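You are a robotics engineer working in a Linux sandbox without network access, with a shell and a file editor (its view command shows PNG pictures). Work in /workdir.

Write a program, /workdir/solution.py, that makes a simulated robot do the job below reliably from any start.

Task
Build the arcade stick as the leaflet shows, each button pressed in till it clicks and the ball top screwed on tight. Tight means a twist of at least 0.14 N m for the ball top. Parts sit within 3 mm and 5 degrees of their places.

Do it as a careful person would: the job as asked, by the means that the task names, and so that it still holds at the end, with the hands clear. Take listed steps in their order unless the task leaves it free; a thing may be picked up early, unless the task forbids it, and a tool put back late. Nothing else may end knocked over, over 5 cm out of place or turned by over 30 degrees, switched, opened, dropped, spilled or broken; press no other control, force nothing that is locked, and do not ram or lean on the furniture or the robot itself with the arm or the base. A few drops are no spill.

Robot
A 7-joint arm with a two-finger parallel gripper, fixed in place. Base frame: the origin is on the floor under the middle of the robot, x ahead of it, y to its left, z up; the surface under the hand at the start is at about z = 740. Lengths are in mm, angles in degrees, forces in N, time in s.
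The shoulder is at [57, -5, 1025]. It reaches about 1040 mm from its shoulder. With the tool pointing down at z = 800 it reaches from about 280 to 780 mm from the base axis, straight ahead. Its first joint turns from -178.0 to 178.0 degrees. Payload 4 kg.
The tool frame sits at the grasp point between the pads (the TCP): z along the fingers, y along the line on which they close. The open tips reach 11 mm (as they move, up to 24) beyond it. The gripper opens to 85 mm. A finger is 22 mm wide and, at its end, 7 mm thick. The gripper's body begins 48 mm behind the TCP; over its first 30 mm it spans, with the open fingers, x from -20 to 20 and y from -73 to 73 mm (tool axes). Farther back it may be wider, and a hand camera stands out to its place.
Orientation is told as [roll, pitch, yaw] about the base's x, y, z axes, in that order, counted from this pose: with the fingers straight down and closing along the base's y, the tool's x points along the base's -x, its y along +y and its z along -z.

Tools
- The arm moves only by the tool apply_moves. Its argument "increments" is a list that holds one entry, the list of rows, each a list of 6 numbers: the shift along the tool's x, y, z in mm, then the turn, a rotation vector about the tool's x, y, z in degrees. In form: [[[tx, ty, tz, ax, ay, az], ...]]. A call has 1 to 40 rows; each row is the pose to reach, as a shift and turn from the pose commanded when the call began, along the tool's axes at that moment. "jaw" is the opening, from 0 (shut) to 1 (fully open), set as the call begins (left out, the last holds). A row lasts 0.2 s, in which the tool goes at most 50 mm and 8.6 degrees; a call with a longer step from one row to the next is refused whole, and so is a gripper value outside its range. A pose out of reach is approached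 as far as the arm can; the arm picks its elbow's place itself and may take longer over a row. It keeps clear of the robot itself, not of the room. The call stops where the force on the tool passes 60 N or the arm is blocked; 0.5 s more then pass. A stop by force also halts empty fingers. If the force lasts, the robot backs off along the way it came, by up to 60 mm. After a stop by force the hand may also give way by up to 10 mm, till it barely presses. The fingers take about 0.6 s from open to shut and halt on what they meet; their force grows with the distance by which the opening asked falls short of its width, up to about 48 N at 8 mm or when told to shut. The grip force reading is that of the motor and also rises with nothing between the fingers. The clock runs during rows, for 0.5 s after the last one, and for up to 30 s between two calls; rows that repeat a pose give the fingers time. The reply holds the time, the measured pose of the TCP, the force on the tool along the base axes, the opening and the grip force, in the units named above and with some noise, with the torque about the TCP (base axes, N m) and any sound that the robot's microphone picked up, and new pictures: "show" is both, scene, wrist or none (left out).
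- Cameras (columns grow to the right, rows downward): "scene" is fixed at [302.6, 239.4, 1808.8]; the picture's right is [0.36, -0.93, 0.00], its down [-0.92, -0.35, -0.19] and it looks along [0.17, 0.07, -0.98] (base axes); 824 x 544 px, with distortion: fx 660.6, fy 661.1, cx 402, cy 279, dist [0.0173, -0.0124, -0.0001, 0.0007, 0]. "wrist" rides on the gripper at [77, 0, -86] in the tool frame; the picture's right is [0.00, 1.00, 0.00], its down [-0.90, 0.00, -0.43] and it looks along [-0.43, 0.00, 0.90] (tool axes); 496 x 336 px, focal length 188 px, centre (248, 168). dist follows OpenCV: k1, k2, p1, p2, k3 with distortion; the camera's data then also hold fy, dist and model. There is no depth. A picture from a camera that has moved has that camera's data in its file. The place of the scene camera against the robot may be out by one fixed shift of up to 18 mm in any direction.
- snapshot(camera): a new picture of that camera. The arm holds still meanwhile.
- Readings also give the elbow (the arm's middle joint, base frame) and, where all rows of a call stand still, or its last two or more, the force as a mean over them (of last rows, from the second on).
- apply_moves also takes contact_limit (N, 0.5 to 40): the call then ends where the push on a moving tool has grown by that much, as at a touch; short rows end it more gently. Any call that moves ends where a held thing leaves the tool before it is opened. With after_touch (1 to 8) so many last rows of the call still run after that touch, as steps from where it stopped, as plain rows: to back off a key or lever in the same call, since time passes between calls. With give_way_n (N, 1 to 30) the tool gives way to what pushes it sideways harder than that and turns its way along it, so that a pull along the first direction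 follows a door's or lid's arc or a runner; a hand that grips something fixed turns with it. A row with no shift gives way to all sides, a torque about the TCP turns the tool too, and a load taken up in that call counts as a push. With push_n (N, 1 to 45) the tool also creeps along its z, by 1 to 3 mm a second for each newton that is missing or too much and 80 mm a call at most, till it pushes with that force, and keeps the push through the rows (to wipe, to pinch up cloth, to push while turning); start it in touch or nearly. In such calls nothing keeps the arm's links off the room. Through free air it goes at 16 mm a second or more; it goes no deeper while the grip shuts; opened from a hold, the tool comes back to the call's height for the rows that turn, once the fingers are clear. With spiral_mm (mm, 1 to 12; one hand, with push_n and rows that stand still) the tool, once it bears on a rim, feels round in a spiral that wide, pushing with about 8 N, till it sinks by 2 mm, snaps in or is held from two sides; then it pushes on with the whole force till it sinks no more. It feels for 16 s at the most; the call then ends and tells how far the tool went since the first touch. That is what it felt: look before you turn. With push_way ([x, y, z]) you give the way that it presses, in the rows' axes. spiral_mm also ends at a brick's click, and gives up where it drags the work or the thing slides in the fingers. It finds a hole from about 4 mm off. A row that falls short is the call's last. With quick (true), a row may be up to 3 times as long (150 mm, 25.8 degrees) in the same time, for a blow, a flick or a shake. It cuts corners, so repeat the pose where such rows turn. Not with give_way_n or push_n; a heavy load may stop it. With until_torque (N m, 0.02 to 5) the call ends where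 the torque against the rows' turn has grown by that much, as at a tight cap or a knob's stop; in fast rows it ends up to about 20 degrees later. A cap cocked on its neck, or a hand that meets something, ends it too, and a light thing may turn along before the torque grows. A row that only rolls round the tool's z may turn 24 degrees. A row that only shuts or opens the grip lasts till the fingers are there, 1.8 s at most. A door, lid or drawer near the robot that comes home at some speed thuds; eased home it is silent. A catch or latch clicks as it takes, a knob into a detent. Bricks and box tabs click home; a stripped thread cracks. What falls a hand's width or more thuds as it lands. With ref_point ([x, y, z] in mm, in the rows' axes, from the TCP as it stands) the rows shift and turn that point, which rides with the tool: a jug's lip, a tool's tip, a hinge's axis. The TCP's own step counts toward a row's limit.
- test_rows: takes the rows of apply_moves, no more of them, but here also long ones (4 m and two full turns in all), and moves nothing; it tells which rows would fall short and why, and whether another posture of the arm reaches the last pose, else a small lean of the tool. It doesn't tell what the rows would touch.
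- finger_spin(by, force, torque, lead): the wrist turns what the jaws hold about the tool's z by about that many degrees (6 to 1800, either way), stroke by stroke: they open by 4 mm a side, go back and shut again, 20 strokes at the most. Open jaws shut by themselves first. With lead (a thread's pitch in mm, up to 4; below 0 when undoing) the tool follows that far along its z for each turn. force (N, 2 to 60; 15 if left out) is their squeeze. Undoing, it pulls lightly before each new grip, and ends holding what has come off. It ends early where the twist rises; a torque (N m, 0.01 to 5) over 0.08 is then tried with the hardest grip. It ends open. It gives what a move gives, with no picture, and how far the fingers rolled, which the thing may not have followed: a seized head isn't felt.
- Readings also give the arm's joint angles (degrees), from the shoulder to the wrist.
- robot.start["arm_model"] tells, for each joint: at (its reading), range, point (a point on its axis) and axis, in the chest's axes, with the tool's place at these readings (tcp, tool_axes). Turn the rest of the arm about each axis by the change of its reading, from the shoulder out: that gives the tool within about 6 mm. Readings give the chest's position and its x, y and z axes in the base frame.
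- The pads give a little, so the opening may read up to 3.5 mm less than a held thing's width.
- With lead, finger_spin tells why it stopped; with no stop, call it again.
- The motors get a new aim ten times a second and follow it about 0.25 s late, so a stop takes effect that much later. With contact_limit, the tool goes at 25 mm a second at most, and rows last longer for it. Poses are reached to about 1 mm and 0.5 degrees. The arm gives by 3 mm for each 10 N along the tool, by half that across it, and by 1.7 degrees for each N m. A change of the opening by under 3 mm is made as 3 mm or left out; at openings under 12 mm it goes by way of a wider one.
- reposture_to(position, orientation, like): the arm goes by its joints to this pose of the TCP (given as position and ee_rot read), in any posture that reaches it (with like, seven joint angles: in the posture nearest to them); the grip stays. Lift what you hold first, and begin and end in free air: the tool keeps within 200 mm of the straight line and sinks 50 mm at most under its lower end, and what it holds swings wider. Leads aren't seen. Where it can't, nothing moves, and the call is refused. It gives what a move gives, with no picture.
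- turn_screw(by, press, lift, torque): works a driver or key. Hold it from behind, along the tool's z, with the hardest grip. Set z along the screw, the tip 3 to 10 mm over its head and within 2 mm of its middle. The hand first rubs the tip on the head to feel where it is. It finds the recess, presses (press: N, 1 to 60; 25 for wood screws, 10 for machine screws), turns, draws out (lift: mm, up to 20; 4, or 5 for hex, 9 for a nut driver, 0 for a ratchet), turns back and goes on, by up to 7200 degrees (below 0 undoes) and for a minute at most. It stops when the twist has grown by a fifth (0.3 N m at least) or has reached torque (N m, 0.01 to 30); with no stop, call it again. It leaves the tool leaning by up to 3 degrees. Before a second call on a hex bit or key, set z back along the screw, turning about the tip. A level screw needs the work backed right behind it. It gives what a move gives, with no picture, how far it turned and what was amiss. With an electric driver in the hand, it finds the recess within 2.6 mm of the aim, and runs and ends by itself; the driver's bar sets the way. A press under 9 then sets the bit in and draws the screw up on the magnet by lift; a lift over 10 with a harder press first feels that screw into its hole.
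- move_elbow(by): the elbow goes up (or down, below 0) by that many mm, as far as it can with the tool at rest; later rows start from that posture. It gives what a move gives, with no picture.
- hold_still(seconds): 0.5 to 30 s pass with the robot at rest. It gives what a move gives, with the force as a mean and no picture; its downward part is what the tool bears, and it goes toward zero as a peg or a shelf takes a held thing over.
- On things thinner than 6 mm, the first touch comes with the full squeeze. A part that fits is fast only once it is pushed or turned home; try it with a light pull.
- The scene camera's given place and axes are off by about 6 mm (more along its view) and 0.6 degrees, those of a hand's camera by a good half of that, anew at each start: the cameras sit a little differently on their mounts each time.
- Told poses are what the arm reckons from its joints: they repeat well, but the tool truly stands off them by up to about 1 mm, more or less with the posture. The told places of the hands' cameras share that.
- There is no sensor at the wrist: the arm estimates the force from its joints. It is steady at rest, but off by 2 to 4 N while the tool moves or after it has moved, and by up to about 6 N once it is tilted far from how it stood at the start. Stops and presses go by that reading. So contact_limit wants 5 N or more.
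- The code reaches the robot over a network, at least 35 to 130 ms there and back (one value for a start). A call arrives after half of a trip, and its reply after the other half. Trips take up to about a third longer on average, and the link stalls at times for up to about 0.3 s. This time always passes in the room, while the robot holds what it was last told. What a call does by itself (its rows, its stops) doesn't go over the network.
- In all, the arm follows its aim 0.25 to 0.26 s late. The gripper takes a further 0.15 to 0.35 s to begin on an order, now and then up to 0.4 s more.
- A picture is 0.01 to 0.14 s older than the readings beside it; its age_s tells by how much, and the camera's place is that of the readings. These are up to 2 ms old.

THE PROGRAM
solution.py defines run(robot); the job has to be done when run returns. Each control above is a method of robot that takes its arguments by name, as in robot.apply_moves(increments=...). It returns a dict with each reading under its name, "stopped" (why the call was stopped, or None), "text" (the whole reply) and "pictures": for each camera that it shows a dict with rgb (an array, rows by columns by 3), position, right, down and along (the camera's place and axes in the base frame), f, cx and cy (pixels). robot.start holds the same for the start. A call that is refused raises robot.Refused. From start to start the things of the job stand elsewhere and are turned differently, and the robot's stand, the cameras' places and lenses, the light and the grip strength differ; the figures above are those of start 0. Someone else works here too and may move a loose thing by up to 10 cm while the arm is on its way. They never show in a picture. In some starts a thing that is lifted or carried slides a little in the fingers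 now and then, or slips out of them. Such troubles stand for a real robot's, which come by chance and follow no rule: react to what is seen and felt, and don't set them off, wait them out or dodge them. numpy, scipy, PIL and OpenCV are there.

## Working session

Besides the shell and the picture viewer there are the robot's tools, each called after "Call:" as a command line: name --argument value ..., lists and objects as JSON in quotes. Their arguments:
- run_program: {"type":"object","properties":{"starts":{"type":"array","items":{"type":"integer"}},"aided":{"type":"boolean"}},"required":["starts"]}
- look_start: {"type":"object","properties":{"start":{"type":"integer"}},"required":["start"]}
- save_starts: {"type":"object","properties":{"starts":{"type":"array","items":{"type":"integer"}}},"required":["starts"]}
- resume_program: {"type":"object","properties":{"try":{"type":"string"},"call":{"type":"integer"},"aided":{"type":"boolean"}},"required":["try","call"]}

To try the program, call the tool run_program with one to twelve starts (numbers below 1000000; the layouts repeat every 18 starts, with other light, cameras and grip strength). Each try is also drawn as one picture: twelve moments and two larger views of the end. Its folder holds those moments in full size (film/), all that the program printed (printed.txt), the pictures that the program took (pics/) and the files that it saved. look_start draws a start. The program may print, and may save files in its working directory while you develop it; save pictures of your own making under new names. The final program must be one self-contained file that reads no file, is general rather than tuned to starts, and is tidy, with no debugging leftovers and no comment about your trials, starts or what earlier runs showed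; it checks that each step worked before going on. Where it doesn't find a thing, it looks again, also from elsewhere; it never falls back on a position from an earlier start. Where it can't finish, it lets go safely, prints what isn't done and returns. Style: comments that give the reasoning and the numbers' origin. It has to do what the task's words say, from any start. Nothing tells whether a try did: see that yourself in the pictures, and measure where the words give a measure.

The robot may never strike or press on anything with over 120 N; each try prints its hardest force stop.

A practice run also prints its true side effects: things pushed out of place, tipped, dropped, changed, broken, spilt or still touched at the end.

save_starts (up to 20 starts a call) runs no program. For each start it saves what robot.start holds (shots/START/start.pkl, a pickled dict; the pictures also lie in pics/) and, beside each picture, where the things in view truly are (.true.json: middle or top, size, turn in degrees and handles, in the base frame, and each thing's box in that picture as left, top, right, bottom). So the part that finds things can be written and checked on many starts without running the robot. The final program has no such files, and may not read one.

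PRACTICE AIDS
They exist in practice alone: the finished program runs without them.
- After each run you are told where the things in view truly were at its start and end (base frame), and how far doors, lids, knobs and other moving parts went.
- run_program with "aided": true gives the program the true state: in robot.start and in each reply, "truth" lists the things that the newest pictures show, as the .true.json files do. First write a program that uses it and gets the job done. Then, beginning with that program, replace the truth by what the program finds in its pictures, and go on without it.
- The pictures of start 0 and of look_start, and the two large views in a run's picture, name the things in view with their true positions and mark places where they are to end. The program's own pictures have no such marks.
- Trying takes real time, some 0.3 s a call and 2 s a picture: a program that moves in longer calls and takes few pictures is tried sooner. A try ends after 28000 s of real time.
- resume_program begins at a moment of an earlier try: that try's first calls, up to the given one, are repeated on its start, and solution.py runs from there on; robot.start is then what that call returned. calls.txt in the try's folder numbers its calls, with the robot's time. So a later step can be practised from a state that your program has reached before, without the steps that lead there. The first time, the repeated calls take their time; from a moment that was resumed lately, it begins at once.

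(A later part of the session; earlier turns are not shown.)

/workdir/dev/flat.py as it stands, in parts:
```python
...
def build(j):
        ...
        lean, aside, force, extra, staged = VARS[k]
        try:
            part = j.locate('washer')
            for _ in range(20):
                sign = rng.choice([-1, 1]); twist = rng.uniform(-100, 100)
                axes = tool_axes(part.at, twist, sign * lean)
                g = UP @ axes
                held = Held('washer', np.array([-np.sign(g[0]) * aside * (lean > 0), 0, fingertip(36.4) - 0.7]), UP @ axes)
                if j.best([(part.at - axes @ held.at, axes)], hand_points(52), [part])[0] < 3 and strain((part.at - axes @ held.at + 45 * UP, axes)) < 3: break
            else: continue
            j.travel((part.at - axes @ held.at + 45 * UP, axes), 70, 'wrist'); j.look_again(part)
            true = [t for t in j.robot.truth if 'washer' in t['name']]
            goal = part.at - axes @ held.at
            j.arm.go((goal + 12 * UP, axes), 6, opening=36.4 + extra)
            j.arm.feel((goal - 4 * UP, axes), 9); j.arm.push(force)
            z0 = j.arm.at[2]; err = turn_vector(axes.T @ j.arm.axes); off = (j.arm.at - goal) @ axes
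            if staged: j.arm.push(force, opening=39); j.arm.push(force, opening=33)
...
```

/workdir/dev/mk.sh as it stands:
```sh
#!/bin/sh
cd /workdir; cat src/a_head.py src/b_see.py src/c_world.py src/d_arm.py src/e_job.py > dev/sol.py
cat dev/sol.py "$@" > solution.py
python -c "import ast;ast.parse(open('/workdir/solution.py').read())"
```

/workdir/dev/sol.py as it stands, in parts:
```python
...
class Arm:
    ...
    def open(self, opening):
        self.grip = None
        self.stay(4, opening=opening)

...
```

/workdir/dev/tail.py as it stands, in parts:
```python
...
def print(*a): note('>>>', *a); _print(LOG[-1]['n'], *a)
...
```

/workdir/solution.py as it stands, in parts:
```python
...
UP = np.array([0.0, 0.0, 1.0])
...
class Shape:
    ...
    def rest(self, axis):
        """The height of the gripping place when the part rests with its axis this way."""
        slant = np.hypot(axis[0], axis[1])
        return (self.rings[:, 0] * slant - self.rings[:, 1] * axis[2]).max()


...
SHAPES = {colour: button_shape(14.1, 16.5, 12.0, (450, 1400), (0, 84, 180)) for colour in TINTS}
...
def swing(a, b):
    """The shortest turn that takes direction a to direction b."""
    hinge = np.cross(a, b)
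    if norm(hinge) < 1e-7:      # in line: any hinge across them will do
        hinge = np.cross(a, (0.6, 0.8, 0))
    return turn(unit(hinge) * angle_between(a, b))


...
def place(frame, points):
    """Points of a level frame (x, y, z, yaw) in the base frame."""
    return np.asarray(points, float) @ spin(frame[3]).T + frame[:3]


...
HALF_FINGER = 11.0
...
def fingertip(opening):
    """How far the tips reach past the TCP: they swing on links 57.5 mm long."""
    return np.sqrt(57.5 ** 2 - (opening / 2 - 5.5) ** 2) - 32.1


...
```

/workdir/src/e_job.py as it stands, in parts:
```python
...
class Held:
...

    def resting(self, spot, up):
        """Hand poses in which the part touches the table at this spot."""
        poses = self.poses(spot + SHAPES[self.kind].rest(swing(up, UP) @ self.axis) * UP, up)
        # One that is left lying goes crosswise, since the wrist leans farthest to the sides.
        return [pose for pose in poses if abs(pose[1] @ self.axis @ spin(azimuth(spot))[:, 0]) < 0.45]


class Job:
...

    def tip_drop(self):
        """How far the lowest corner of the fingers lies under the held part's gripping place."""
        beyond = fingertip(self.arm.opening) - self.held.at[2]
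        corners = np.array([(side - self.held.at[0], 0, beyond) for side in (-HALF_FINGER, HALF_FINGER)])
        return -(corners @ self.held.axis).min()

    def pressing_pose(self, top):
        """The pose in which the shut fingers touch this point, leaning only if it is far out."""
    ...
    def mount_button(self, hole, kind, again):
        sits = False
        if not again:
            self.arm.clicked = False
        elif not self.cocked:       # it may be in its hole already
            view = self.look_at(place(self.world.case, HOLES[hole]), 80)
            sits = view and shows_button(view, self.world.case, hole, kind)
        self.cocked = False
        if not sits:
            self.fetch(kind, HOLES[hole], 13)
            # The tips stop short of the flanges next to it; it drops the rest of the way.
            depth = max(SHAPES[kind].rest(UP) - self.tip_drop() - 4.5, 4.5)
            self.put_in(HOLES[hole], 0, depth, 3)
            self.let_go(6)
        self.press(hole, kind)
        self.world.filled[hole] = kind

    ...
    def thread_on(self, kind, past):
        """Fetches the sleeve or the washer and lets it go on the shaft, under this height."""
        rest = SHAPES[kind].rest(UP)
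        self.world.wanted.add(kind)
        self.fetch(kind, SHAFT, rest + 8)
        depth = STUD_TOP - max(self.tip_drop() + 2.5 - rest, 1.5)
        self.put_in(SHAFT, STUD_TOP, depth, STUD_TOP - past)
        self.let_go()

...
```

Call:
run_program --starts '[254,255,256,257,258,259]' --aided true

```text
start 254: the program ran to its end; ended at 39 s after 14 calls; force stops 0; side effects: as washer is still touched; picture: runs/050_start254/film.png
truly, at the start (base frame, mm): arcade stick case middle [396.0, 424.0, 784.0], turned -45.0 degrees; shaft sleeve middle [336.0, 680.0, 753.0], turned 63.0 degrees; dust washer middle [224.0, 656.0, 762.0], turned -57.0 degrees; red button middle [590.0, 181.0, 752.0], turned 6.0 degrees; yellow button middle [717.0, 305.0, 752.0], turned -6.0 degrees; green button middle [627.0, 389.0, 752.0], turned 152.0 degrees; blue button middle [499.0, 530.0, 752.0], turned -158.0 degrees; green button middle [520.0, 202.0, 752.0], turned -92.0 degrees; blue button middle [735.0, 234.0, 752.0], turned 69.0 degrees; red button middle [601.0, 321.0, 752.0], turned 8.0 degrees; yellow button middle [494.0, 101.0, 752.0], turned -139.0 degrees; white button middle [342.0, 273.0, 752.0], turned -165.0 degrees; white button middle [291.0, 322.0, 752.0], turned 108.0 degrees; white button middle [66.0, 543.0, 752.0], turned 172.0 degrees; ball top middle [119.0, 730.0, 757.0], turned -35.0 degrees; peg block middle [224.0, 656.0, 752.0], turned -57.0 degrees
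truly, at the end (base frame, mm): arcade stick case middle [396.0, 424.0, 784.0], turned -45.0 degrees; shaft sleeve middle [336.0, 680.0, 753.0], turned 63.0 degrees; dust washer middle [224.0, 655.0, 782.0], turned -57.0 degrees; red button middle [590.0, 181.0, 752.0], turned 6.0 degrees; yellow button middle [717.0, 305.0, 752.0], turned -6.0 degrees; green button middle [627.0, 389.0, 752.0], turned 152.0 degrees; blue button middle [499.0, 530.0, 752.0], turned -158.0 degrees; green button middle [520.0, 202.0, 752.0], turned -92.0 degrees; blue button middle [735.0, 234.0, 752.0], turned 69.0 degrees; red button middle [601.0, 321.0, 752.0], turned 8.0 degrees; yellow button middle [494.0, 101.0, 752.0], turned -139.0 degrees; white button middle [342.0, 273.0, 752.0], turned -165.0 degrees; white button middle [291.0, 322.0, 752.0], turned 108.0 degrees; ball top middle [119.0, 730.0, 757.0], turned -35.0 degrees; peg block middle [224.0, 656.0, 752.0], turned -57.0 degrees; leaflet middle [556.0, 736.0, 873.0], turned -38.0 degrees
14 Traceback (most recent call last):
  File "solution.py", line 2012, in run
    try: _run(Proxy(robot))
         ~~~~^^^^^^^^^^^^^^
  File "solution.py", line 1949, in run
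    job.build()
    ~~~~~~~~~^^
  File "solution.py", line 2026, in build
    j.put_down([spot], j.held.axis)
    ~~~~~~~~~~^^^^^^^^^^^^^^^^^^^^^
  File "solution.py", line 1589, in put_down
    raise Mishap('there is no way to set the part down')
<run_path>.Mishap: there is no way to set the part down

start 255: the program ran to its end; ended at 42 s after 14 calls; force stops 0; side effects: as washer is still touched; picture: runs/050_start255/film.png
truly, at the start (base frame, mm): arcade stick case middle [499.0, 373.0, 784.0], turned 128.0 degrees; shaft sleeve middle [238.0, 693.0, 753.0], turned 21.0 degrees; dust washer middle [312.0, 601.0, 762.0], turned -40.0 degrees; red button middle [615.0, 207.0, 752.0], turned -107.0 degrees; yellow button middle [687.0, 182.0, 752.0], turned -124.0 degrees; green button middle [594.0, 111.0, 752.0], turned -73.0 degrees; blue button middle [644.0, 70.0, 752.0], turned -3.0 degrees; green button middle [429.0, 201.0, 752.0], turned 112.0 degrees; blue button middle [773.0, 152.0, 752.0], turned 6.0 degrees; red button middle [580.0, 2.0, 752.0], turned -77.0 degrees; yellow button middle [665.0, 253.0, 752.0], turned 88.0 degrees; white button middle [190.0, 604.0, 752.0], turned 37.0 degrees; white button middle [336.0, 277.0, 752.0], turned -34.0 degrees; white button middle [194.0, 529.0, 752.0], turned 58.0 degrees; ball top middle [255.0, 385.0, 757.0], turned -38.0 degrees; peg block middle [312.0, 601.0, 752.0], turned -40.0 degrees
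truly, at the end (base frame, mm): arcade stick case middle [499.0, 373.0, 784.0], turned 128.0 degrees; shaft sleeve middle [238.0, 693.0, 753.0], turned 21.0 degrees; dust washer middle [312.0, 602.0, 782.0], turned -41.0 degrees; red button middle [615.0, 207.0, 752.0], turned -107.0 degrees; yellow button middle [687.0, 182.0, 752.0], turned -124.0 degrees; green button middle [594.0, 111.0, 752.0], turned -73.0 degrees; blue button middle [644.0, 70.0, 752.0], turned -3.0 degrees; green button middle [429.0, 201.0, 752.0], turned 112.0 degrees; blue button middle [773.0, 152.0, 752.0], turned 6.0 degrees; red button middle [580.0, 2.0, 752.0], turned -77.0 degrees; yellow button middle [665.0, 253.0, 752.0], turned 88.0 degrees; white button middle [190.0, 604.0, 752.0], turned 37.0 degrees; white button middle [336.0, 277.0, 752.0], turned -34.0 degrees; white button middle [194.0, 529.0, 752.0], turned 58.0 degrees; ball top middle [255.0, 385.0, 757.0], turned -38.0 degrees; peg block middle [312.0, 601.0, 752.0], turned -40.0 degrees
14 Traceback (most recent call last):
  File "solution.py", line 2012, in run
    try: _run(Proxy(robot))
         ~~~~^^^^^^^^^^^^^^
  File "solution.py", line 1949, in run
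    job.build()
    ~~~~~~~~~^^
  File "solution.py", line 2026, in build
    j.put_down([spot], j.held.axis)
    ~~~~~~~~~~^^^^^^^^^^^^^^^^^^^^^
  File "solution.py", line 1589, in put_down
    raise Mishap('there is no way to set the part down')
<run_path>.Mishap: there is no way to set the part down

start 256: the program ran to its end; ended at 46 s after 16 calls; force stops 0; side effects: as washer is still touched; picture: runs/050_start256/film.png
truly, at the start (base frame, mm): arcade stick case middle [502.0, 389.0, 784.0], turned -45.0 degrees; shaft sleeve middle [140.0, 570.0, 753.0], turned 105.0 degrees; dust washer middle [318.0, 615.0, 762.0], turned -45.0 degrees; red button middle [598.0, 187.0, 752.0], turned -36.0 degrees; yellow button middle [668.0, 237.0, 752.0], turned -28.0 degrees; green button middle [819.0, 186.0, 752.0], turned 74.0 degrees; blue button middle [358.0, 328.0, 752.0], turned -163.0 degrees; green button middle [796.0, 125.0, 752.0], turned -147.0 degrees; blue button middle [601.0, 77.0, 752.0], turned 134.0 degrees; red button middle [753.0, 33.0, 752.0], turned -127.0 degrees; yellow button middle [680.0, 136.0, 752.0], turned 8.0 degrees; white button middle [638.0, 483.0, 752.0], turned 45.0 degrees; white button middle [442.0, 624.0, 752.0], turned -81.0 degrees; white button middle [198.0, 593.0, 752.0], turned -144.0 degrees; ball top middle [314.0, 535.0, 757.0], turned -48.0 degrees
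truly, at the end (base frame, mm): arcade stick case middle [502.0, 389.0, 784.0], turned -45.0 degrees; shaft sleeve middle [140.0, 570.0, 753.0], turned 105.0 degrees; dust washer middle [318.0, 616.0, 783.0], turned -45.0 degrees; red button middle [598.0, 187.0, 752.0], turned -36.0 degrees; yellow button middle [668.0, 237.0, 752.0], turned -28.0 degrees; green button middle [819.0, 186.0, 752.0], turned 74.0 degrees; blue button middle [358.0, 328.0, 752.0], turned -163.0 degrees; green button middle [796.0, 125.0, 752.0], turned -147.0 degrees; blue button middle [601.0, 77.0, 752.0], turned 134.0 degrees; red button middle [753.0, 33.0, 752.0], turned -127.0 degrees; yellow button middle [680.0, 136.0, 752.0], turned 8.0 degrees; white button middle [638.0, 483.0, 752.0], turned 45.0 degrees; white button middle [442.0, 624.0, 752.0], turned -81.0 degrees; white button middle [198.0, 593.0, 752.0], turned -144.0 degrees; ball top middle [314.0, 535.0, 757.0], turned -48.0 degrees; peg block middle [318.0, 615.0, 752.0], turned -45.0 degrees
16 Traceback (most recent call last):
  File "solution.py", line 2012, in run
    try: _run(Proxy(robot))
         ~~~~^^^^^^^^^^^^^^
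  File "solution.py", line 1949, in run
    job.build()
    ~~~~~~~~~^^
  File "solution.py", line 2026, in build
    j.put_down([spot], j.held.axis)
    ~~~~~~~~~~^^^^^^^^^^^^^^^^^^^^^
  File "solution.py", line 1589, in put_down
    raise Mishap('there is no way to set the part down')
<run_path>.Mishap: there is no way to set the part down

start 257: the program ran to its end; ended at 45 s after 15 calls; force stops 0; side effects: as washer is still touched; picture: runs/050_start257/film.png
truly, at the start (base frame, mm): arcade stick case middle [409.0, 369.0, 784.0], turned 139.0 degrees; shaft sleeve middle [296.0, 701.0, 753.0], turned 143.0 degrees; dust washer middle [283.0, 651.0, 762.0], turned -45.0 degrees; red button middle [669.0, 199.0, 752.0], turned 134.0 degrees; yellow button middle [616.0, 411.0, 752.0], turned -91.0 degrees; green button middle [538.0, 516.0, 752.0], turned 60.0 degrees; blue button middle [790.0, 363.0, 752.0], turned 160.0 degrees; green button middle [857.0, 192.0, 752.0], turned -80.0 degrees; blue button middle [592.0, 238.0, 752.0], turned 66.0 degrees; red button middle [555.0, 185.0, 752.0], turned 116.0 degrees; yellow button middle [615.0, 158.0, 752.0], turned 153.0 degrees; white button middle [268.0, 826.0, 752.0], turned 126.0 degrees; white button middle [156.0, 640.0, 752.0], turned -60.0 degrees; white button middle [197.0, 583.0, 752.0], turned 166.0 degrees; ball top middle [291.0, 556.0, 757.0], turned -46.0 degrees; peg block middle [283.0, 651.0, 752.0], turned -45.0 degrees
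truly, at the end (base frame, mm): arcade stick case middle [409.0, 369.0, 784.0], turned 139.0 degrees; shaft sleeve middle [296.0, 701.0, 753.0], turned 143.0 degrees; dust washer middle [283.0, 651.0, 782.0], turned -45.0 degrees; red button middle [669.0, 199.0, 752.0], turned 134.0 degrees; yellow button middle [616.0, 411.0, 752.0], turned -91.0 degrees; green button middle [538.0, 516.0, 752.0], turned 60.0 degrees; blue button middle [790.0, 363.0, 752.0], turned 160.0 degrees; green button middle [857.0, 192.0, 752.0], turned -80.0 degrees; blue button middle [592.0, 238.0, 752.0], turned 66.0 degrees; red button middle [555.0, 185.0, 752.0], turned 116.0 degrees; yellow button middle [615.0, 158.0, 752.0], turned 153.0 degrees; white button middle [156.0, 640.0, 752.0], turned -60.0 degrees; white button middle [197.0, 583.0, 752.0], turned 166.0 degrees; ball top middle [291.0, 556.0, 757.0], turned -46.0 degrees; peg block middle [283.0, 651.0, 752.0], turned -45.0 degrees; leaflet middle [716.0, 680.0, 873.0], turned -35.0 degrees
15 Traceback (most recent call last):
  File "solution.py", line 2012, in run
    try: _run(Proxy(robot))
         ~~~~^^^^^^^^^^^^^^
  File "solution.py", line 1949, in run
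    job.build()
    ~~~~~~~~~^^
  File "solution.py", line 2026, in build
    j.put_down([spot], j.held.axis)
    ~~~~~~~~~~^^^^^^^^^^^^^^^^^^^^^
  File "solution.py", line 1589, in put_down
    raise Mishap('there is no way to set the part down')
<run_path>.Mishap: there is no way to set the part down

start 258: the program ran to its end; ended at 44 s after 14 calls; force stops 0; side effects: as washer is still touched; picture: runs/050_start258/film.png
truly, at the start (base frame, mm): arcade stick case middle [546.0, 337.0, 784.0], turned 31.0 degrees; shaft sleeve middle [171.0, 512.0, 753.0], turned 98.0 degrees; dust washer middle [352.0, 539.0, 762.0], turned -51.0 degrees; red button middle [788.0, 337.0, 752.0], turned -27.0 degrees; yellow button middle [741.0, 195.0, 752.0], turned 128.0 degrees; green button middle [822.0, 220.0, 752.0], turned 70.0 degrees; blue button middle [704.0, 105.0, 752.0], turned -56.0 degrees; green button middle [555.0, 91.0, 752.0], turned 124.0 degrees; blue button middle [773.0, 141.0, 752.0], turned -41.0 degrees; red button middle [625.0, 144.0, 752.0], turned 83.0 degrees; yellow button middle [763.0, 60.0, 752.0], turned 72.0 degrees; white button middle [392.0, 656.0, 752.0], turned -70.0 degrees; white button middle [535.0, 572.0, 752.0], turned -74.0 degrees; white button middle [250.0, 423.0, 752.0], turned 16.0 degrees; ball top middle [196.0, 565.0, 757.0], turned -143.0 degrees
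truly, at the end (base frame, mm): arcade stick case middle [546.0, 337.0, 784.0], turned 31.0 degrees; shaft sleeve middle [171.0, 512.0, 753.0], turned 98.0 degrees; dust washer middle [353.0, 539.0, 782.0], turned -50.0 degrees; red button middle [788.0, 337.0, 752.0], turned -27.0 degrees; yellow button middle [741.0, 195.0, 752.0], turned 128.0 degrees; green button middle [822.0, 220.0, 752.0], turned 70.0 degrees; blue button middle [704.0, 105.0, 752.0], turned -56.0 degrees; green button middle [555.0, 91.0, 752.0], turned 124.0 degrees; blue button middle [773.0, 141.0, 752.0], turned -41.0 degrees; red button middle [625.0, 144.0, 752.0], turned 83.0 degrees; yellow button middle [763.0, 60.0, 752.0], turned 72.0 degrees; white button middle [392.0, 656.0, 752.0], turned -70.0 degrees; white button middle [535.0, 572.0, 752.0], turned -74.0 degrees; white button middle [250.0, 423.0, 752.0], turned 16.0 degrees; ball top middle [196.0, 565.0, 757.0], turned -143.0 degrees; peg block middle [352.0, 539.0, 752.0], turned -51.0 degrees
14 Traceback (most recent call last):
  File "solution.py", line 2012, in run
    try: _run(Proxy(robot))
         ~~~~^^^^^^^^^^^^^^
  File "solution.py", line 1949, in run
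    job.build()
    ~~~~~~~~~^^
  File "solution.py", line 2026, in build
    j.put_down([spot], j.held.axis)
    ~~~~~~~~~~^^^^^^^^^^^^^^^^^^^^^
  File "solution.py", line 1589, in put_down
    raise Mishap('there is no way to set the part down')
<run_path>.Mishap: there is no way to set the part down

start 259: the program ran to its end; ended at 43 s after 14 calls; force stops 0; side effects: as washer is still touched; picture: runs/050_start259/film.png
truly, at the start (base frame, mm): arcade stick case middle [396.0, 354.0, 784.0], turned -45.0 degrees; shaft sleeve middle [547.0, 393.0, 753.0], turned -120.0 degrees; dust washer middle [244.0, 643.0, 762.0], turned -49.0 degrees; red button middle [630.0, 202.0, 752.0], turned 74.0 degrees; yellow button middle [561.0, 90.0, 752.0], turned -5.0 degrees; green button middle [324.0, 195.0, 752.0], turned 130.0 degrees; blue button middle [457.0, 97.0, 752.0], turned 65.0 degrees; green button middle [220.0, 303.0, 752.0], turned 98.0 degrees; blue button middle [503.0, 186.0, 752.0], turned -137.0 degrees; red button middle [367.0, 146.0, 752.0], turned -29.0 degrees; yellow button middle [652.0, 389.0, 752.0], turned 106.0 degrees; white button middle [168.0, 462.0, 752.0], turned -53.0 degrees; white button middle [102.0, 450.0, 752.0], turned -12.0 degrees; white button middle [467.0, 564.0, 752.0], turned 139.0 degrees; ball top middle [46.0, 535.0, 757.0], turned 134.0 degrees; peg block middle [244.0, 643.0, 752.0], turned -49.0 degrees
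truly, at the end (base frame, mm): arcade stick case middle [396.0, 354.0, 784.0], turned -45.0 degrees; shaft sleeve middle [547.0, 393.0, 753.0], turned -120.0 degrees; dust washer middle [244.0, 643.0, 781.0], turned -49.0 degrees; red button middle [630.0, 202.0, 752.0], turned 74.0 degrees; yellow button middle [561.0, 90.0, 752.0], turned -5.0 degrees; green button middle [324.0, 195.0, 752.0], turned 130.0 degrees; blue button middle [457.0, 97.0, 752.0], turned 65.0 degrees; green button middle [220.0, 303.0, 752.0], turned 98.0 degrees; blue button middle [503.0, 186.0, 752.0], turned -137.0 degrees; red button middle [367.0, 146.0, 752.0], turned -29.0 degrees; yellow button middle [652.0, 389.0, 752.0], turned 106.0 degrees; white button middle [467.0, 564.0, 752.0], turned 139.0 degrees; ball top middle [46.0, 535.0, 757.0], turned 134.0 degrees; peg block middle [244.0, 643.0, 752.0], turned -49.0 degrees
14 Traceback (most recent call last):
  File "solution.py", line 2012, in run
    try: _run(Proxy(robot))
         ~~~~^^^^^^^^^^^^^^
  File "solution.py", line 1949, in run
    job.build()
    ~~~~~~~~~^^
  File "solution.py", line 2026, in build
    j.put_down([spot], j.held.axis)
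    ~~~~~~~~~~^^^^^^^^^^^^^^^^^^^^^
  File "solution.py", line 1589, in put_down
    raise Mishap('there is no way to set the part down')
<run_path>.Mishap: there is no way to set the part down
```

```bash
cd /workdir && cat > /tmp/p1.py <<'E'
import sys; sys.path.insert(0,'/tmp'); from ed import *
sub('e_job.py','''    def resting(self, spot, up):
        """Hand poses in which the part touches the table at this spot."""
        poses = self.poses(spot + SHAPES[self.kind].rest(swing(up, UP) @ self.axis) * UP, up)
''','''    def tip_drop(self, up):
        """How far the lowest corner of the fingers lies under the gripping place, with this way up."""
        tips = [(side, 0, fingertip(SHAPES[self.kind].width)) for side in (-HALF_FINGER, HALF_FINGER)]
        return ((self.at - tips) * (1, 0, 1) @ up).max()

    def resting(self, spot, up):
        """Hand poses in which the part, or the fingers round a flat one, touch the table at a spot."""
        height = max(SHAPES[self.kind].rest(swing(up, UP) @ self.axis), self.tip_drop(up))
        poses = self.poses(spot + height * UP, up)
''')
sub('e_job.py','''    def tip_drop(self):
        """How far the lowest corner of the fingers lies under the held part's gripping place."""
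        beyond = fingertip(self.arm.opening) - self.held.at[2]
        corners = np.array([(side - self.held.at[0], 0, beyond) for side in (-HALF_FINGER, HALF_FINGER)])
        return -(corners @ self.held.axis).min()

''','')
sub('e_job.py','SHAPES[kind].rest(UP) - self.tip_drop() - 4.5','SHAPES[kind].rest(UP) - self.held.tip_drop(self.held.axis) - 4.5')
sub('e_job.py','max(self.tip_drop() + 2.5','max(self.held.tip_drop(self.held.axis) + 2.5')
E
python /tmp/p1.py && sh dev/mk.sh dev/tail.py dev/flat.py && grep -n tip_drop solution.py
```

```text
1171:    def tip_drop(self, up):
1178:        height = max(SHAPES[self.kind].rest(swing(up, UP) @ self.axis), self.tip_drop(up))
1774:            depth = max(SHAPES[kind].rest(UP) - self.held.tip_drop(self.held.axis) - 4.5, 4.5)
1818:        depth = STUD_TOP - max(self.held.tip_drop(self.held.axis) + 2.5 - rest, 1.5)
```

Call:
run_program --starts '[254,255,256,257,258]' --aided true

```text
start 254: the program ran to its end; ended at 126 s after 67 calls; force stops 0; side effects: none; picture: runs/051_start254/film.png
truly, at the start (base frame, mm): arcade stick case middle [396.0, 424.0, 784.0], turned -45.0 degrees; shaft sleeve middle [336.0, 680.0, 753.0], turned 63.0 degrees; dust washer middle [224.0, 656.0, 762.0], turned -57.0 degrees; red button middle [590.0, 181.0, 752.0], turned 6.0 degrees; yellow button middle [717.0, 305.0, 752.0], turned -6.0 degrees; green button middle [627.0, 389.0, 752.0], turned 152.0 degrees; blue button middle [499.0, 530.0, 752.0], turned -158.0 degrees; green button middle [520.0, 202.0, 752.0], turned -92.0 degrees; blue button middle [735.0, 234.0, 752.0], turned 69.0 degrees; red button middle [601.0, 321.0, 752.0], turned 8.0 degrees; yellow button middle [494.0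, 101.0, 752.0], turned -139.0 degrees; white button middle [342.0, 273.0, 752.0], turned -165.0 degrees; white button middle [291.0, 322.0, 752.0], turned 108.0 degrees; white button middle [66.0, 543.0, 752.0], turned 172.0 degrees; ball top middle [119.0, 730.0, 757.0], turned -35.0 degrees; peg block middle [224.0, 656.0, 752.0], turned -57.0 degrees
truly, at the end (base frame, mm): arcade stick case middle [396.0, 424.0, 784.0], turned -45.0 degrees; shaft sleeve middle [336.0, 680.0, 753.0], turned 63.0 degrees; dust washer middle [160.0, 550.0, 741.0], turned -52.0 degrees; red button middle [590.0, 181.0, 752.0], turned 6.0 degrees; yellow button middle [717.0, 305.0, 752.0], turned -6.0 degrees; green button middle [627.0, 389.0, 752.0], turned 152.0 degrees; blue button middle [499.0, 530.0, 752.0], turned -158.0 degrees; green button middle [520.0, 202.0, 752.0], turned -92.0 degrees; blue button middle [735.0, 234.0, 752.0], turned 69.0 degrees; red button middle [601.0, 321.0, 752.0], turned 8.0 degrees; yellow button middle [494.0, 101.0, 752.0], turned -139.0 degrees; white button middle [342.0, 273.0, 752.0], turned -165.0 degrees; white button middle [291.0, 322.0, 752.0], turned 108.0 degrees; white button middle [66.0, 543.0, 752.0], turned 172.0 degrees; ball top middle [119.0, 730.0, 757.0], turned -35.0 degrees; peg block middle [224.0, 656.0, 752.0], turned -57.0 degrees
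67 The arcade stick is built.

start 255: the program ran to its end; ended at 122 s after 65 calls; force stops 0; side effects: none; picture: runs/051_start255/film.png
truly, at the start (base frame, mm): arcade stick case middle [499.0, 373.0, 784.0], turned 128.0 degrees; shaft sleeve middle [238.0, 693.0, 753.0], turned 21.0 degrees; dust washer middle [312.0, 601.0, 762.0], turned -40.0 degrees; red button middle [615.0, 207.0, 752.0], turned -107.0 degrees; yellow button middle [687.0, 182.0, 752.0], turned -124.0 degrees; green button middle [594.0, 111.0, 752.0], turned -73.0 degrees; blue button middle [644.0, 70.0, 752.0], turned -3.0 degrees; green button middle [429.0, 201.0, 752.0], turned 112.0 degrees; blue button middle [773.0, 152.0, 752.0], turned 6.0 degrees; red button middle [580.0, 2.0, 752.0], turned -77.0 degrees; yellow button middle [665.0, 253.0, 752.0], turned 88.0 degrees; white button middle [190.0, 604.0, 752.0], turned 37.0 degrees; white button middle [336.0, 277.0, 752.0], turned -34.0 degrees; white button middle [194.0, 529.0, 752.0], turned 58.0 degrees; ball top middle [255.0, 385.0, 757.0], turned -38.0 degrees; peg block middle [312.0, 601.0, 752.0], turned -40.0 degrees
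truly, at the end (base frame, mm): arcade stick case middle [499.0, 373.0, 784.0], turned 128.0 degrees; shaft sleeve middle [238.0, 693.0, 753.0], turned 21.0 degrees; dust washer middle [80.0, 560.0, 741.0], turned -18.0 degrees; red button middle [615.0, 207.0, 752.0], turned -107.0 degrees; yellow button middle [687.0, 182.0, 752.0], turned -124.0 degrees; green button middle [594.0, 111.0, 752.0], turned -73.0 degrees; blue button middle [644.0, 70.0, 752.0], turned -3.0 degrees; green button middle [429.0, 201.0, 752.0], turned 112.0 degrees; blue button middle [773.0, 152.0, 752.0], turned 6.0 degrees; red button middle [580.0, 2.0, 752.0], turned -77.0 degrees; yellow button middle [665.0, 253.0, 752.0], turned 88.0 degrees; white button middle [190.0, 604.0, 752.0], turned 37.0 degrees; white button middle [336.0, 277.0, 752.0], turned -34.0 degrees; white button middle [194.0, 529.0, 752.0], turned 58.0 degrees; ball top middle [255.0, 385.0, 757.0], turned -38.0 degrees; leaflet middle [743.0, 471.0, 873.0], turned -44.0 degrees
65 The arcade stick is built.

start 256: the program ran to its end; ended at 130 s after 67 calls; force stops 0; side effects: none; picture: runs/051_start256/film.png
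truly, at the start (base frame, mm): arcade stick case middle [502.0, 389.0, 784.0], turned -45.0 degrees; shaft sleeve middle [140.0, 570.0, 753.0], turned 105.0 degrees; dust washer middle [318.0, 615.0, 762.0], turned -45.0 degrees; red button middle [598.0, 187.0, 752.0], turned -36.0 degrees; yellow button middle [668.0, 237.0, 752.0], turned -28.0 degrees; green button middle [819.0, 186.0, 752.0], turned 74.0 degrees; blue button middle [358.0, 328.0, 752.0], turned -163.0 degrees; green button middle [796.0, 125.0, 752.0], turned -147.0 degrees; blue button middle [601.0, 77.0, 752.0], turned 134.0 degrees; red button middle [753.0, 33.0, 752.0], turned -127.0 degrees; yellow button middle [680.0, 136.0, 752.0], turned 8.0 degrees; white button middle [638.0, 483.0, 752.0], turned 45.0 degrees; white button middle [442.0, 624.0, 752.0], turned -81.0 degrees; white button middle [198.0, 593.0, 752.0], turned -144.0 degrees; ball top middle [314.0, 535.0, 757.0], turned -48.0 degrees
truly, at the end (base frame, mm): arcade stick case middle [502.0, 389.0, 784.0], turned -45.0 degrees; shaft sleeve middle [140.0, 570.0, 753.0], turned 105.0 degrees; dust washer middle [219.0, 479.0, 741.0], turned -33.0 degrees; red button middle [598.0, 187.0, 752.0], turned -36.0 degrees; yellow button middle [668.0, 237.0, 752.0], turned -28.0 degrees; green button middle [819.0, 186.0, 752.0], turned 74.0 degrees; blue button middle [358.0, 328.0, 752.0], turned -163.0 degrees; green button middle [796.0, 125.0, 752.0], turned -147.0 degrees; blue button middle [601.0, 77.0, 752.0], turned 134.0 degrees; red button middle [753.0, 33.0, 752.0], turned -127.0 degrees; yellow button middle [680.0, 136.0, 752.0], turned 8.0 degrees; white button middle [638.0, 483.0, 752.0], turned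 45.0 degrees; white button middle [442.0, 624.0, 752.0], turned -81.0 degrees; white button middle [198.0, 593.0, 752.0], turned -144.0 degrees; ball top middle [314.0, 535.0, 757.0], turned -48.0 degrees; leaflet middle [711.0, 623.0, 873.0], turned -42.0 degrees
67 The arcade stick is built.

start 257: the program ran to its end; ended at 148 s after 71 calls; force stops 0; side effects: none; picture: runs/051_start257/film.png
truly, at the start (base frame, mm): arcade stick case middle [409.0, 369.0, 784.0], turned 139.0 degrees; shaft sleeve middle [296.0, 701.0, 753.0], turned 143.0 degrees; dust washer middle [283.0, 651.0, 762.0], turned -45.0 degrees; red button middle [669.0, 199.0, 752.0], turned 134.0 degrees; yellow button middle [616.0, 411.0, 752.0], turned -91.0 degrees; green button middle [538.0, 516.0, 752.0], turned 60.0 degrees; blue button middle [790.0, 363.0, 752.0], turned 160.0 degrees; green button middle [857.0, 192.0, 752.0], turned -80.0 degrees; blue button middle [592.0, 238.0, 752.0], turned 66.0 degrees; red button middle [555.0, 185.0, 752.0], turned 116.0 degrees; yellow button middle [615.0, 158.0, 752.0], turned 153.0 degrees; white button middle [268.0, 826.0, 752.0], turned 126.0 degrees; white button middle [156.0, 640.0, 752.0], turned -60.0 degrees; white button middle [197.0, 583.0, 752.0], turned 166.0 degrees; ball top middle [291.0, 556.0, 757.0], turned -46.0 degrees; peg block middle [283.0, 651.0, 752.0], turned -45.0 degrees
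truly, at the end (base frame, mm): arcade stick case middle [409.0, 369.0, 784.0], turned 139.0 degrees; shaft sleeve middle [296.0, 701.0, 753.0], turned 143.0 degrees; dust washer middle [50.0, 640.0, 741.0], turned -19.0 degrees; red button middle [669.0, 199.0, 752.0], turned 134.0 degrees; yellow button middle [616.0, 411.0, 752.0], turned -91.0 degrees; green button middle [538.0, 516.0, 752.0], turned 60.0 degrees; blue button middle [790.0, 363.0, 752.0], turned 160.0 degrees; green button middle [857.0, 192.0, 752.0], turned -80.0 degrees; blue button middle [592.0, 238.0, 752.0], turned 66.0 degrees; red button middle [555.0, 185.0, 752.0], turned 116.0 degrees; yellow button middle [615.0, 158.0, 752.0], turned 153.0 degrees; white button middle [268.0, 826.0, 752.0], turned 126.0 degrees; white button middle [156.0, 640.0, 752.0], turned -60.0 degrees; white button middle [197.0, 583.0, 752.0], turned 166.0 degrees; ball top middle [291.0, 556.0, 757.0], turned -46.0 degrees; peg block middle [283.0, 651.0, 752.0], turned -45.0 degrees
71 The arcade stick is built.

start 258: the program ran to its end; ended at 127 s after 65 calls; force stops 0; side effects: none; picture: runs/051_start258/film.png
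truly, at the start (base frame, mm): arcade stick case middle [546.0, 337.0, 784.0], turned 31.0 degrees; shaft sleeve middle [171.0, 512.0, 753.0], turned 98.0 degrees; dust washer middle [352.0, 539.0, 762.0], turned -51.0 degrees; red button middle [788.0, 337.0, 752.0], turned -27.0 degrees; yellow button middle [741.0, 195.0, 752.0], turned 128.0 degrees; green button middle [822.0, 220.0, 752.0], turned 70.0 degrees; blue button middle [704.0, 105.0, 752.0], turned -56.0 degrees; green button middle [555.0, 91.0, 752.0], turned 124.0 degrees; blue button middle [773.0, 141.0, 752.0], turned -41.0 degrees; red button middle [625.0, 144.0, 752.0], turned 83.0 degrees; yellow button middle [763.0, 60.0, 752.0], turned 72.0 degrees; white button middle [392.0, 656.0, 752.0], turned -70.0 degrees; white button middle [535.0, 572.0, 752.0], turned -74.0 degrees; white button middle [250.0, 423.0, 752.0], turned 16.0 degrees; ball top middle [196.0, 565.0, 757.0], turned -143.0 degrees
truly, at the end (base frame, mm): arcade stick case middle [546.0, 337.0, 784.0], turned 31.0 degrees; shaft sleeve middle [171.0, 512.0, 753.0], turned 98.0 degrees; dust washer middle [100.0, 600.0, 741.0], turned -24.0 degrees; red button middle [788.0, 337.0, 752.0], turned -27.0 degrees; yellow button middle [741.0, 195.0, 752.0], turned 128.0 degrees; green button middle [822.0, 220.0, 752.0], turned 70.0 degrees; blue button middle [704.0, 105.0, 752.0], turned -56.0 degrees; green button middle [555.0, 91.0, 752.0], turned 124.0 degrees; blue button middle [773.0, 141.0, 752.0], turned -41.0 degrees; red button middle [625.0, 144.0, 752.0], turned 83.0 degrees; yellow button middle [763.0, 60.0, 752.0], turned 72.0 degrees; white button middle [392.0, 656.0, 752.0], turned -70.0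 degrees; white button middle [535.0, 572.0, 752.0], turned -74.0 degrees; white button middle [250.0, 423.0, 752.0], turned 16.0 degrees; ball top middle [196.0, 565.0, 757.0], turned -143.0 degrees; leaflet middle [782.0, 574.0, 873.0], turned -39.0 degrees
65 The arcade stick is built.
```

```bash
cd /workdir && grep -h FLAT runs/051_*/log.txt | cut -c1-170; sed -i 's/j.best(\[(part.at - axes @ held.at, axes)\], hand_points(52), \[part\])\[0\] < 3/j.best([(part.at - axes @ held.at + 12 * UP, axes)], hand_points(52), [part])[0] < 3/' dev/flat.py && sh dev/mk.sh dev/tail.py dev/flat.py
```

```text
(no output)
```

Call:
run_program --starts '[254,255,256,257]' --aided true

```text
start 254: the program ran to its end; ended at 434 s after 234 calls; force stops 3, the hardest at 60 N; side effects: none; picture: runs/052_start254/film.png
truly, at the start (base frame, mm): arcade stick case middle [396.0, 424.0, 784.0], turned -45.0 degrees; shaft sleeve middle [336.0, 680.0, 753.0], turned 63.0 degrees; dust washer middle [224.0, 656.0, 762.0], turned -57.0 degrees; red button middle [590.0, 181.0, 752.0], turned 6.0 degrees; yellow button middle [717.0, 305.0, 752.0], turned -6.0 degrees; green button middle [627.0, 389.0, 752.0], turned 152.0 degrees; blue button middle [499.0, 530.0, 752.0], turned -158.0 degrees; green button middle [520.0, 202.0, 752.0], turned -92.0 degrees; blue button middle [735.0, 234.0, 752.0], turned 69.0 degrees; red button middle [601.0, 321.0, 752.0], turned 8.0 degrees; yellow button middle [494.0, 101.0, 752.0], turned -139.0 degrees; white button middle [342.0, 273.0, 752.0], turned -165.0 degrees; white button middle [291.0, 322.0, 752.0], turned 108.0 degrees; white button middle [66.0, 543.0, 752.0], turned 172.0 degrees; ball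 top middle [119.0, 730.0, 757.0], turned -35.0 degrees; peg block middle [224.0, 656.0, 752.0], turned -57.0 degrees
truly, at the end (base frame, mm): arcade stick case middle [396.0, 424.0, 784.0], turned -45.0 degrees; shaft sleeve middle [336.0, 680.0, 753.0], turned 63.0 degrees; dust washer middle [170.0, 562.0, 741.0], turned -109.0 degrees; red button middle [590.0, 181.0, 752.0], turned 6.0 degrees; yellow button middle [717.0, 305.0, 752.0], turned -6.0 degrees; green button middle [627.0, 389.0, 752.0], turned 152.0 degrees; blue button middle [499.0, 530.0, 752.0], turned -158.0 degrees; green button middle [520.0, 202.0, 752.0], turned -92.0 degrees; blue button middle [735.0, 234.0, 752.0], turned 69.0 degrees; red button middle [601.0, 321.0, 752.0], turned 8.0 degrees; yellow button middle [494.0, 101.0, 752.0], turned -139.0 degrees; white button middle [342.0, 273.0, 752.0], turned -165.0 degrees; white button middle [291.0, 322.0, 752.0], turned 108.0 degrees; white button middle [66.0, 543.0, 752.0], turned 172.0 degrees; peg block middle [224.0, 656.0, 752.0], turned -57.0 degrees; leaflet middle [556.0, 736.0, 873.0], turned -38.0 degrees
234 self.go((self.aim + by * UP, self.axes), 20)
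    ~~~~~~~^^^^^^^^^^^^^^^^^^^^^^^^^^^^^^^^^^^^^
  File "solution.py", line 1126, in go
    return self.follow(route(self.pose, pose, stride), **options)
           ~~~~~~~~~~~^^^^^^^^^^^^^^^^^^^^^^^^^^^^^^^^^^^^^^^^^^^
  File "solution.py", line 1122, in follow
    raise Mishap(f'the arm was stopped: {reply["stopped"]}')
<run_path>.Mishap: the arm was stopped: stopped in row 2: the held thing left the tool; the commanded pose is now the measured one

start 255: the program ran to its end; ended at 1036 s after 529 calls; force stops 1, the hardest at 60 N; side effects: none; picture: runs/052_start255/film.png
truly, at the start (base frame, mm): arcade stick case middle [499.0, 373.0, 784.0], turned 128.0 degrees; shaft sleeve middle [238.0, 693.0, 753.0], turned 21.0 degrees; dust washer middle [312.0, 601.0, 762.0], turned -40.0 degrees; red button middle [615.0, 207.0, 752.0], turned -107.0 degrees; yellow button middle [687.0, 182.0, 752.0], turned -124.0 degrees; green button middle [594.0, 111.0, 752.0], turned -73.0 degrees; blue button middle [644.0, 70.0, 752.0], turned -3.0 degrees; green button middle [429.0, 201.0, 752.0], turned 112.0 degrees; blue button middle [773.0, 152.0, 752.0], turned 6.0 degrees; red button middle [580.0, 2.0, 752.0], turned -77.0 degrees; yellow button middle [665.0, 253.0, 752.0], turned 88.0 degrees; white button middle [190.0, 604.0, 752.0], turned 37.0 degrees; white button middle [336.0, 277.0, 752.0], turned -34.0 degrees; white button middle [194.0, 529.0, 752.0], turned 58.0 degrees; ball top middle [255.0, 385.0, 757.0], turned -38.0 degrees; peg block middle [312.0, 601.0, 752.0], turned -40.0 degrees
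truly, at the end (base frame, mm): 
529 The arcade stick is built.

start 256: the program ran to its end; ended at 1863 s after 896 calls; force stops 0; side effects: none; picture: runs/052_start256/film.png
truly, at the start (base frame, mm): arcade stick case middle [502.0, 389.0, 784.0], turned -45.0 degrees; shaft sleeve middle [140.0, 570.0, 753.0], turned 105.0 degrees; dust washer middle [318.0, 615.0, 762.0], turned -45.0 degrees; red button middle [598.0, 187.0, 752.0], turned -36.0 degrees; yellow button middle [668.0, 237.0, 752.0], turned -28.0 degrees; green button middle [819.0, 186.0, 752.0], turned 74.0 degrees; blue button middle [358.0, 328.0, 752.0], turned -163.0 degrees; green button middle [796.0, 125.0, 752.0], turned -147.0 degrees; blue button middle [601.0, 77.0, 752.0], turned 134.0 degrees; red button middle [753.0, 33.0, 752.0], turned -127.0 degrees; yellow button middle [680.0, 136.0, 752.0], turned 8.0 degrees; white button middle [638.0, 483.0, 752.0], turned 45.0 degrees; white button middle [442.0, 624.0, 752.0], turned -81.0 degrees; white button middle [198.0, 593.0, 752.0], turned -144.0 degrees; ball top middle [314.0, 535.0, 757.0], turned -48.0 degrees
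truly, at the end (base frame, mm): arcade stick case middle [502.0, 389.0, 784.0], turned -45.0 degrees; shaft sleeve middle [140.0, 570.0, 753.0], turned 105.0 degrees; dust washer middle [183.0, 415.0, 741.0], turned -34.0 degrees; red button middle [598.0, 187.0, 752.0], turned -36.0 degrees; yellow button middle [668.0, 237.0, 752.0], turned -28.0 degrees; green button middle [819.0, 186.0, 752.0], turned 74.0 degrees; blue button middle [358.0, 328.0, 752.0], turned -163.0 degrees; green button middle [796.0, 125.0, 752.0], turned -147.0 degrees; blue button middle [601.0, 77.0, 752.0], turned 134.0 degrees; red button middle [753.0, 33.0, 752.0], turned -127.0 degrees; yellow button middle [680.0, 136.0, 752.0], turned 8.0 degrees; white button middle [638.0, 483.0, 752.0], turned 45.0 degrees; white button middle [442.0, 624.0, 752.0], turned -81.0 degrees; white button middle [198.0, 593.0, 752.0], turned -144.0 degrees; ball top middle [314.0, 535.0, 757.0], turned -48.0 degrees; leaflet middle [711.0, 623.0, 873.0], turned -42.0 degrees
896 The arcade stick is built.

start 257: the program ran to its end; ended at 1625 s after 781 calls; force stops 0; side effects: none; picture: runs/052_start257/film.png
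truly, at the start (base frame, mm): arcade stick case middle [409.0, 369.0, 784.0], turned 139.0 degrees; shaft sleeve middle [296.0, 701.0, 753.0], turned 143.0 degrees; dust washer middle [283.0, 651.0, 762.0], turned -45.0 degrees; red button middle [669.0, 199.0, 752.0], turned 134.0 degrees; yellow button middle [616.0, 411.0, 752.0], turned -91.0 degrees; green button middle [538.0, 516.0, 752.0], turned 60.0 degrees; blue button middle [790.0, 363.0, 752.0], turned 160.0 degrees; green button middle [857.0, 192.0, 752.0], turned -80.0 degrees; blue button middle [592.0, 238.0, 752.0], turned 66.0 degrees; red button middle [555.0, 185.0, 752.0], turned 116.0 degrees; yellow button middle [615.0, 158.0, 752.0], turned 153.0 degrees; white button middle [268.0, 826.0, 752.0], turned 126.0 degrees; white button middle [156.0, 640.0, 752.0], turned -60.0 degrees; white button middle [197.0, 583.0, 752.0], turned 166.0 degrees; ball top middle [291.0, 556.0, 757.0], turned -46.0 degrees; peg block middle [283.0, 651.0, 752.0], turned -45.0 degrees
truly, at the end (base frame, mm): arcade stick case middle [409.0, 369.0, 784.0], turned 139.0 degrees; shaft sleeve middle [296.0, 701.0, 753.0], turned 143.0 degrees; dust washer middle [-52.0, 729.0, 741.0], turned 174.0 degrees; red button middle [669.0, 199.0, 752.0], turned 134.0 degrees; yellow button middle [616.0, 411.0, 752.0], turned -91.0 degrees; green button middle [538.0, 516.0, 752.0], turned 60.0 degrees; blue button middle [790.0, 363.0, 752.0], turned 160.0 degrees; green button middle [857.0, 192.0, 752.0], turned -80.0 degrees; blue button middle [592.0, 238.0, 752.0], turned 66.0 degrees; red button middle [555.0, 185.0, 752.0], turned 116.0 degrees; yellow button middle [615.0, 158.0, 752.0], turned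 153.0 degrees; white button middle [268.0, 826.0, 752.0], turned 126.0 degrees; white button middle [156.0, 640.0, 752.0], turned -60.0 degrees; white button middle [197.0, 583.0, 752.0], turned 166.0 degrees; ball top middle [291.0, 556.0, 757.0], turned -46.0 degrees; peg block middle [283.0, 651.0, 752.0], turned -45.0 degrees
781 The arcade stick is built.
```

```bash
cd /workdir && cat > /tmp/fl.py <<'E'
import glob,re,sys,collections
R=collections.defaultdict(list)
for f in sorted(glob.glob(f'/workdir/runs/{sys.argv[1]}_*/log.txt')):
    for l in open(f):
        m=re.match(r'FLAT (\d+) (\(.*?\)) ok (\d) sign (-?1)',l)
        if m: R[m[2]].append(int(m[3]))
        elif l.startswith('FLATX'): print(f[-12:-8],l.strip()[:120])
for k,v in sorted(R.items()): print(k,v.count(2),'/',len(v),''.join(map(str,v)))
E
python /tmp/fl.py 052
```

```text
t254 FLATX 4 the arm was stopped: stopped in row 1: the held thing left the tool; the commanded pose is now the measured one
t255 FLATX 1 the arm was stopped: stopped in row 2: the held thing left the tool; the commanded pose is now the measured one
t255 FLATX 1 the arm was stopped: stopped in row 2: the held thing left the tool; the commanded pose is now the measured one
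t255 FLATX 7 the arm was stopped: stopped in row 2: the held thing left the tool; the commanded pose is now the measured one
t255 FLATX 10 the arm was stopped: stopped in row 12: the held thing left the tool; the commanded pose is now the measured on
t256 FLATX 8 no washer part is to be seen
t256 FLATX 0 no washer part is to be seen
t256 FLATX 4 no washer part is to be seen
t256 FLATX 3 no washer part is to be seen
t256 FLATX 2 no washer part is to be seen
t256 FLATX 5 no washer part is to be seen
t256 FLATX 6 no washer part is to be seen
t256 FLATX 9 no washer part is to be seen
t256 FLATX 1 no washer part is to be seen
t256 FLATX 1 no washer part is to be seen
t256 FLATX 3 no washer part is to be seen
t256 FLATX 9 no washer part is to be seen
t256 FLATX 0 no washer part is to be seen
t256 FLATX 4 no washer part is to be seen
t256 FLATX 5 no washer part is to be seen
t256 FLATX 10 no washer part is to be seen
t256 FLATX 7 no washer part is to be seen
t256 FLATX 6 no washer part is to be seen
t256 FLATX 2 no washer part is to be seen
t256 FLATX 8 no washer part is to be seen
t256 FLATX 7 no washer part is to be seen
t256 FLATX 4 no washer part is to be seen
t256 FLATX 5 no washer part is to be seen
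t256 FLATX 2 no washer part is to be seen
t256 FLATX 0 no washer part is to be seen
t256 FLATX 6 no washer part is to be seen
t256 FLATX 10 no washer part is to be seen
t256 FLATX 9 no washer part is to be seen
t256 FLATX 1 no washer part is to be seen
t256 FLATX 8 no washer part is to be seen
t256 FLATX 3 no washer part is to be seen
t256 FLATX 6 no washer part is to be seen
t256 FLATX 1 no washer part is to be seen
t256 FLATX 9 no washer part is to be seen
t256 FLATX 5 no washer part is to be seen
t256 FLATX 2 no washer part is to be seen
t256 FLATX 4 no washer part is to be seen
t256 FLATX 0 no washer part is to be seen
t256 FLATX 8 no washer part is to be seen
t256 FLATX 3 no washer part is to be seen
t256 FLATX 10 no washer part is to be seen
t256 FLATX 7 no washer part is to be seen
t257 FLATX 2 no washer part is to be seen
t257 FLATX 0 no washer part is to be seen
t257 FLATX 9 no washer part is to be seen
t257 FLATX 8 no washer part is to be seen
t257 FLATX 5 no washer part is to be seen
t257 FLATX 4 no washer part is to be seen
t257 FLATX 8 no washer part is to be seen
t257 FLATX 1 no washer part is to be seen
t257 FLATX 0 no washer part is to be seen
t257 FLATX 5 no washer part is to be seen
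t257 FLATX 3 no washer part is to be seen
t257 FLATX 9 no washer part is to be seen
t257 FLATX 6 no washer part is to be seen
t257 FLATX 10 no washer part is to be seen
t257 FLATX 2 no washer part is to be seen
t257 FLATX 7 no washer part is to be seen
t257 FLATX 2 no washer part is to be seen
t257 FLATX 7 no washer part is to be seen
t257 FLATX 0 no washer part is to be seen
t257 FLATX 4 no washer part is to be seen
t257 FLATX 1 no washer part is to be seen
t257 FLATX 3 no washer part is to be seen
t257 FLATX 9 no washer part is to be seen
t257 FLATX 6 no washer part is to be seen
t257 FLATX 10 no washer part is to be seen
t257 FLATX 8 no washer part is to be seen
t257 FLATX 5 no washer part is to be seen
t257 FLATX 1 no washer part is to be seen
t257 FLATX 3 no washer part is to be seen
t257 FLATX 0 no washer part is to be seen
t257 FLATX 4 no washer part is to be seen
t257 FLATX 6 no washer part is to be seen
t257 FLATX 7 no washer part is to be seen
t257 FLATX 2 no washer part is to be seen
t257 FLATX 9 no washer part is to be seen
t257 FLATX 5 no washer part is to be seen
t257 FLATX 8 no washer part is to be seen
t257 FLATX 10 no washer part is to be seen
(0, 0, 20, 14, 0) 0 / 5 00000
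(0, 0, 8, 14, 0) 0 / 6 000000
(20, 11, 8, 14, 0) 3 / 4 2202
(20, 9, 20, 14, 0) 2 / 5 22000
(20, 9, 3, 14, 0) 3 / 5 22200
(20, 9, 8, 14, 0) 4 / 6 220220
(20, 9, 8, 14, 1) 2 / 6 202000
(20, 9, 8, 6, 0) 4 / 6 220220
(32, 10, 8, 14, 0) 4 / 8 22022000
(8, 7, 20, 14, 0) 3 / 7 0022002
(8, 7, 8, 14, 0) 2 / 6 000202
```

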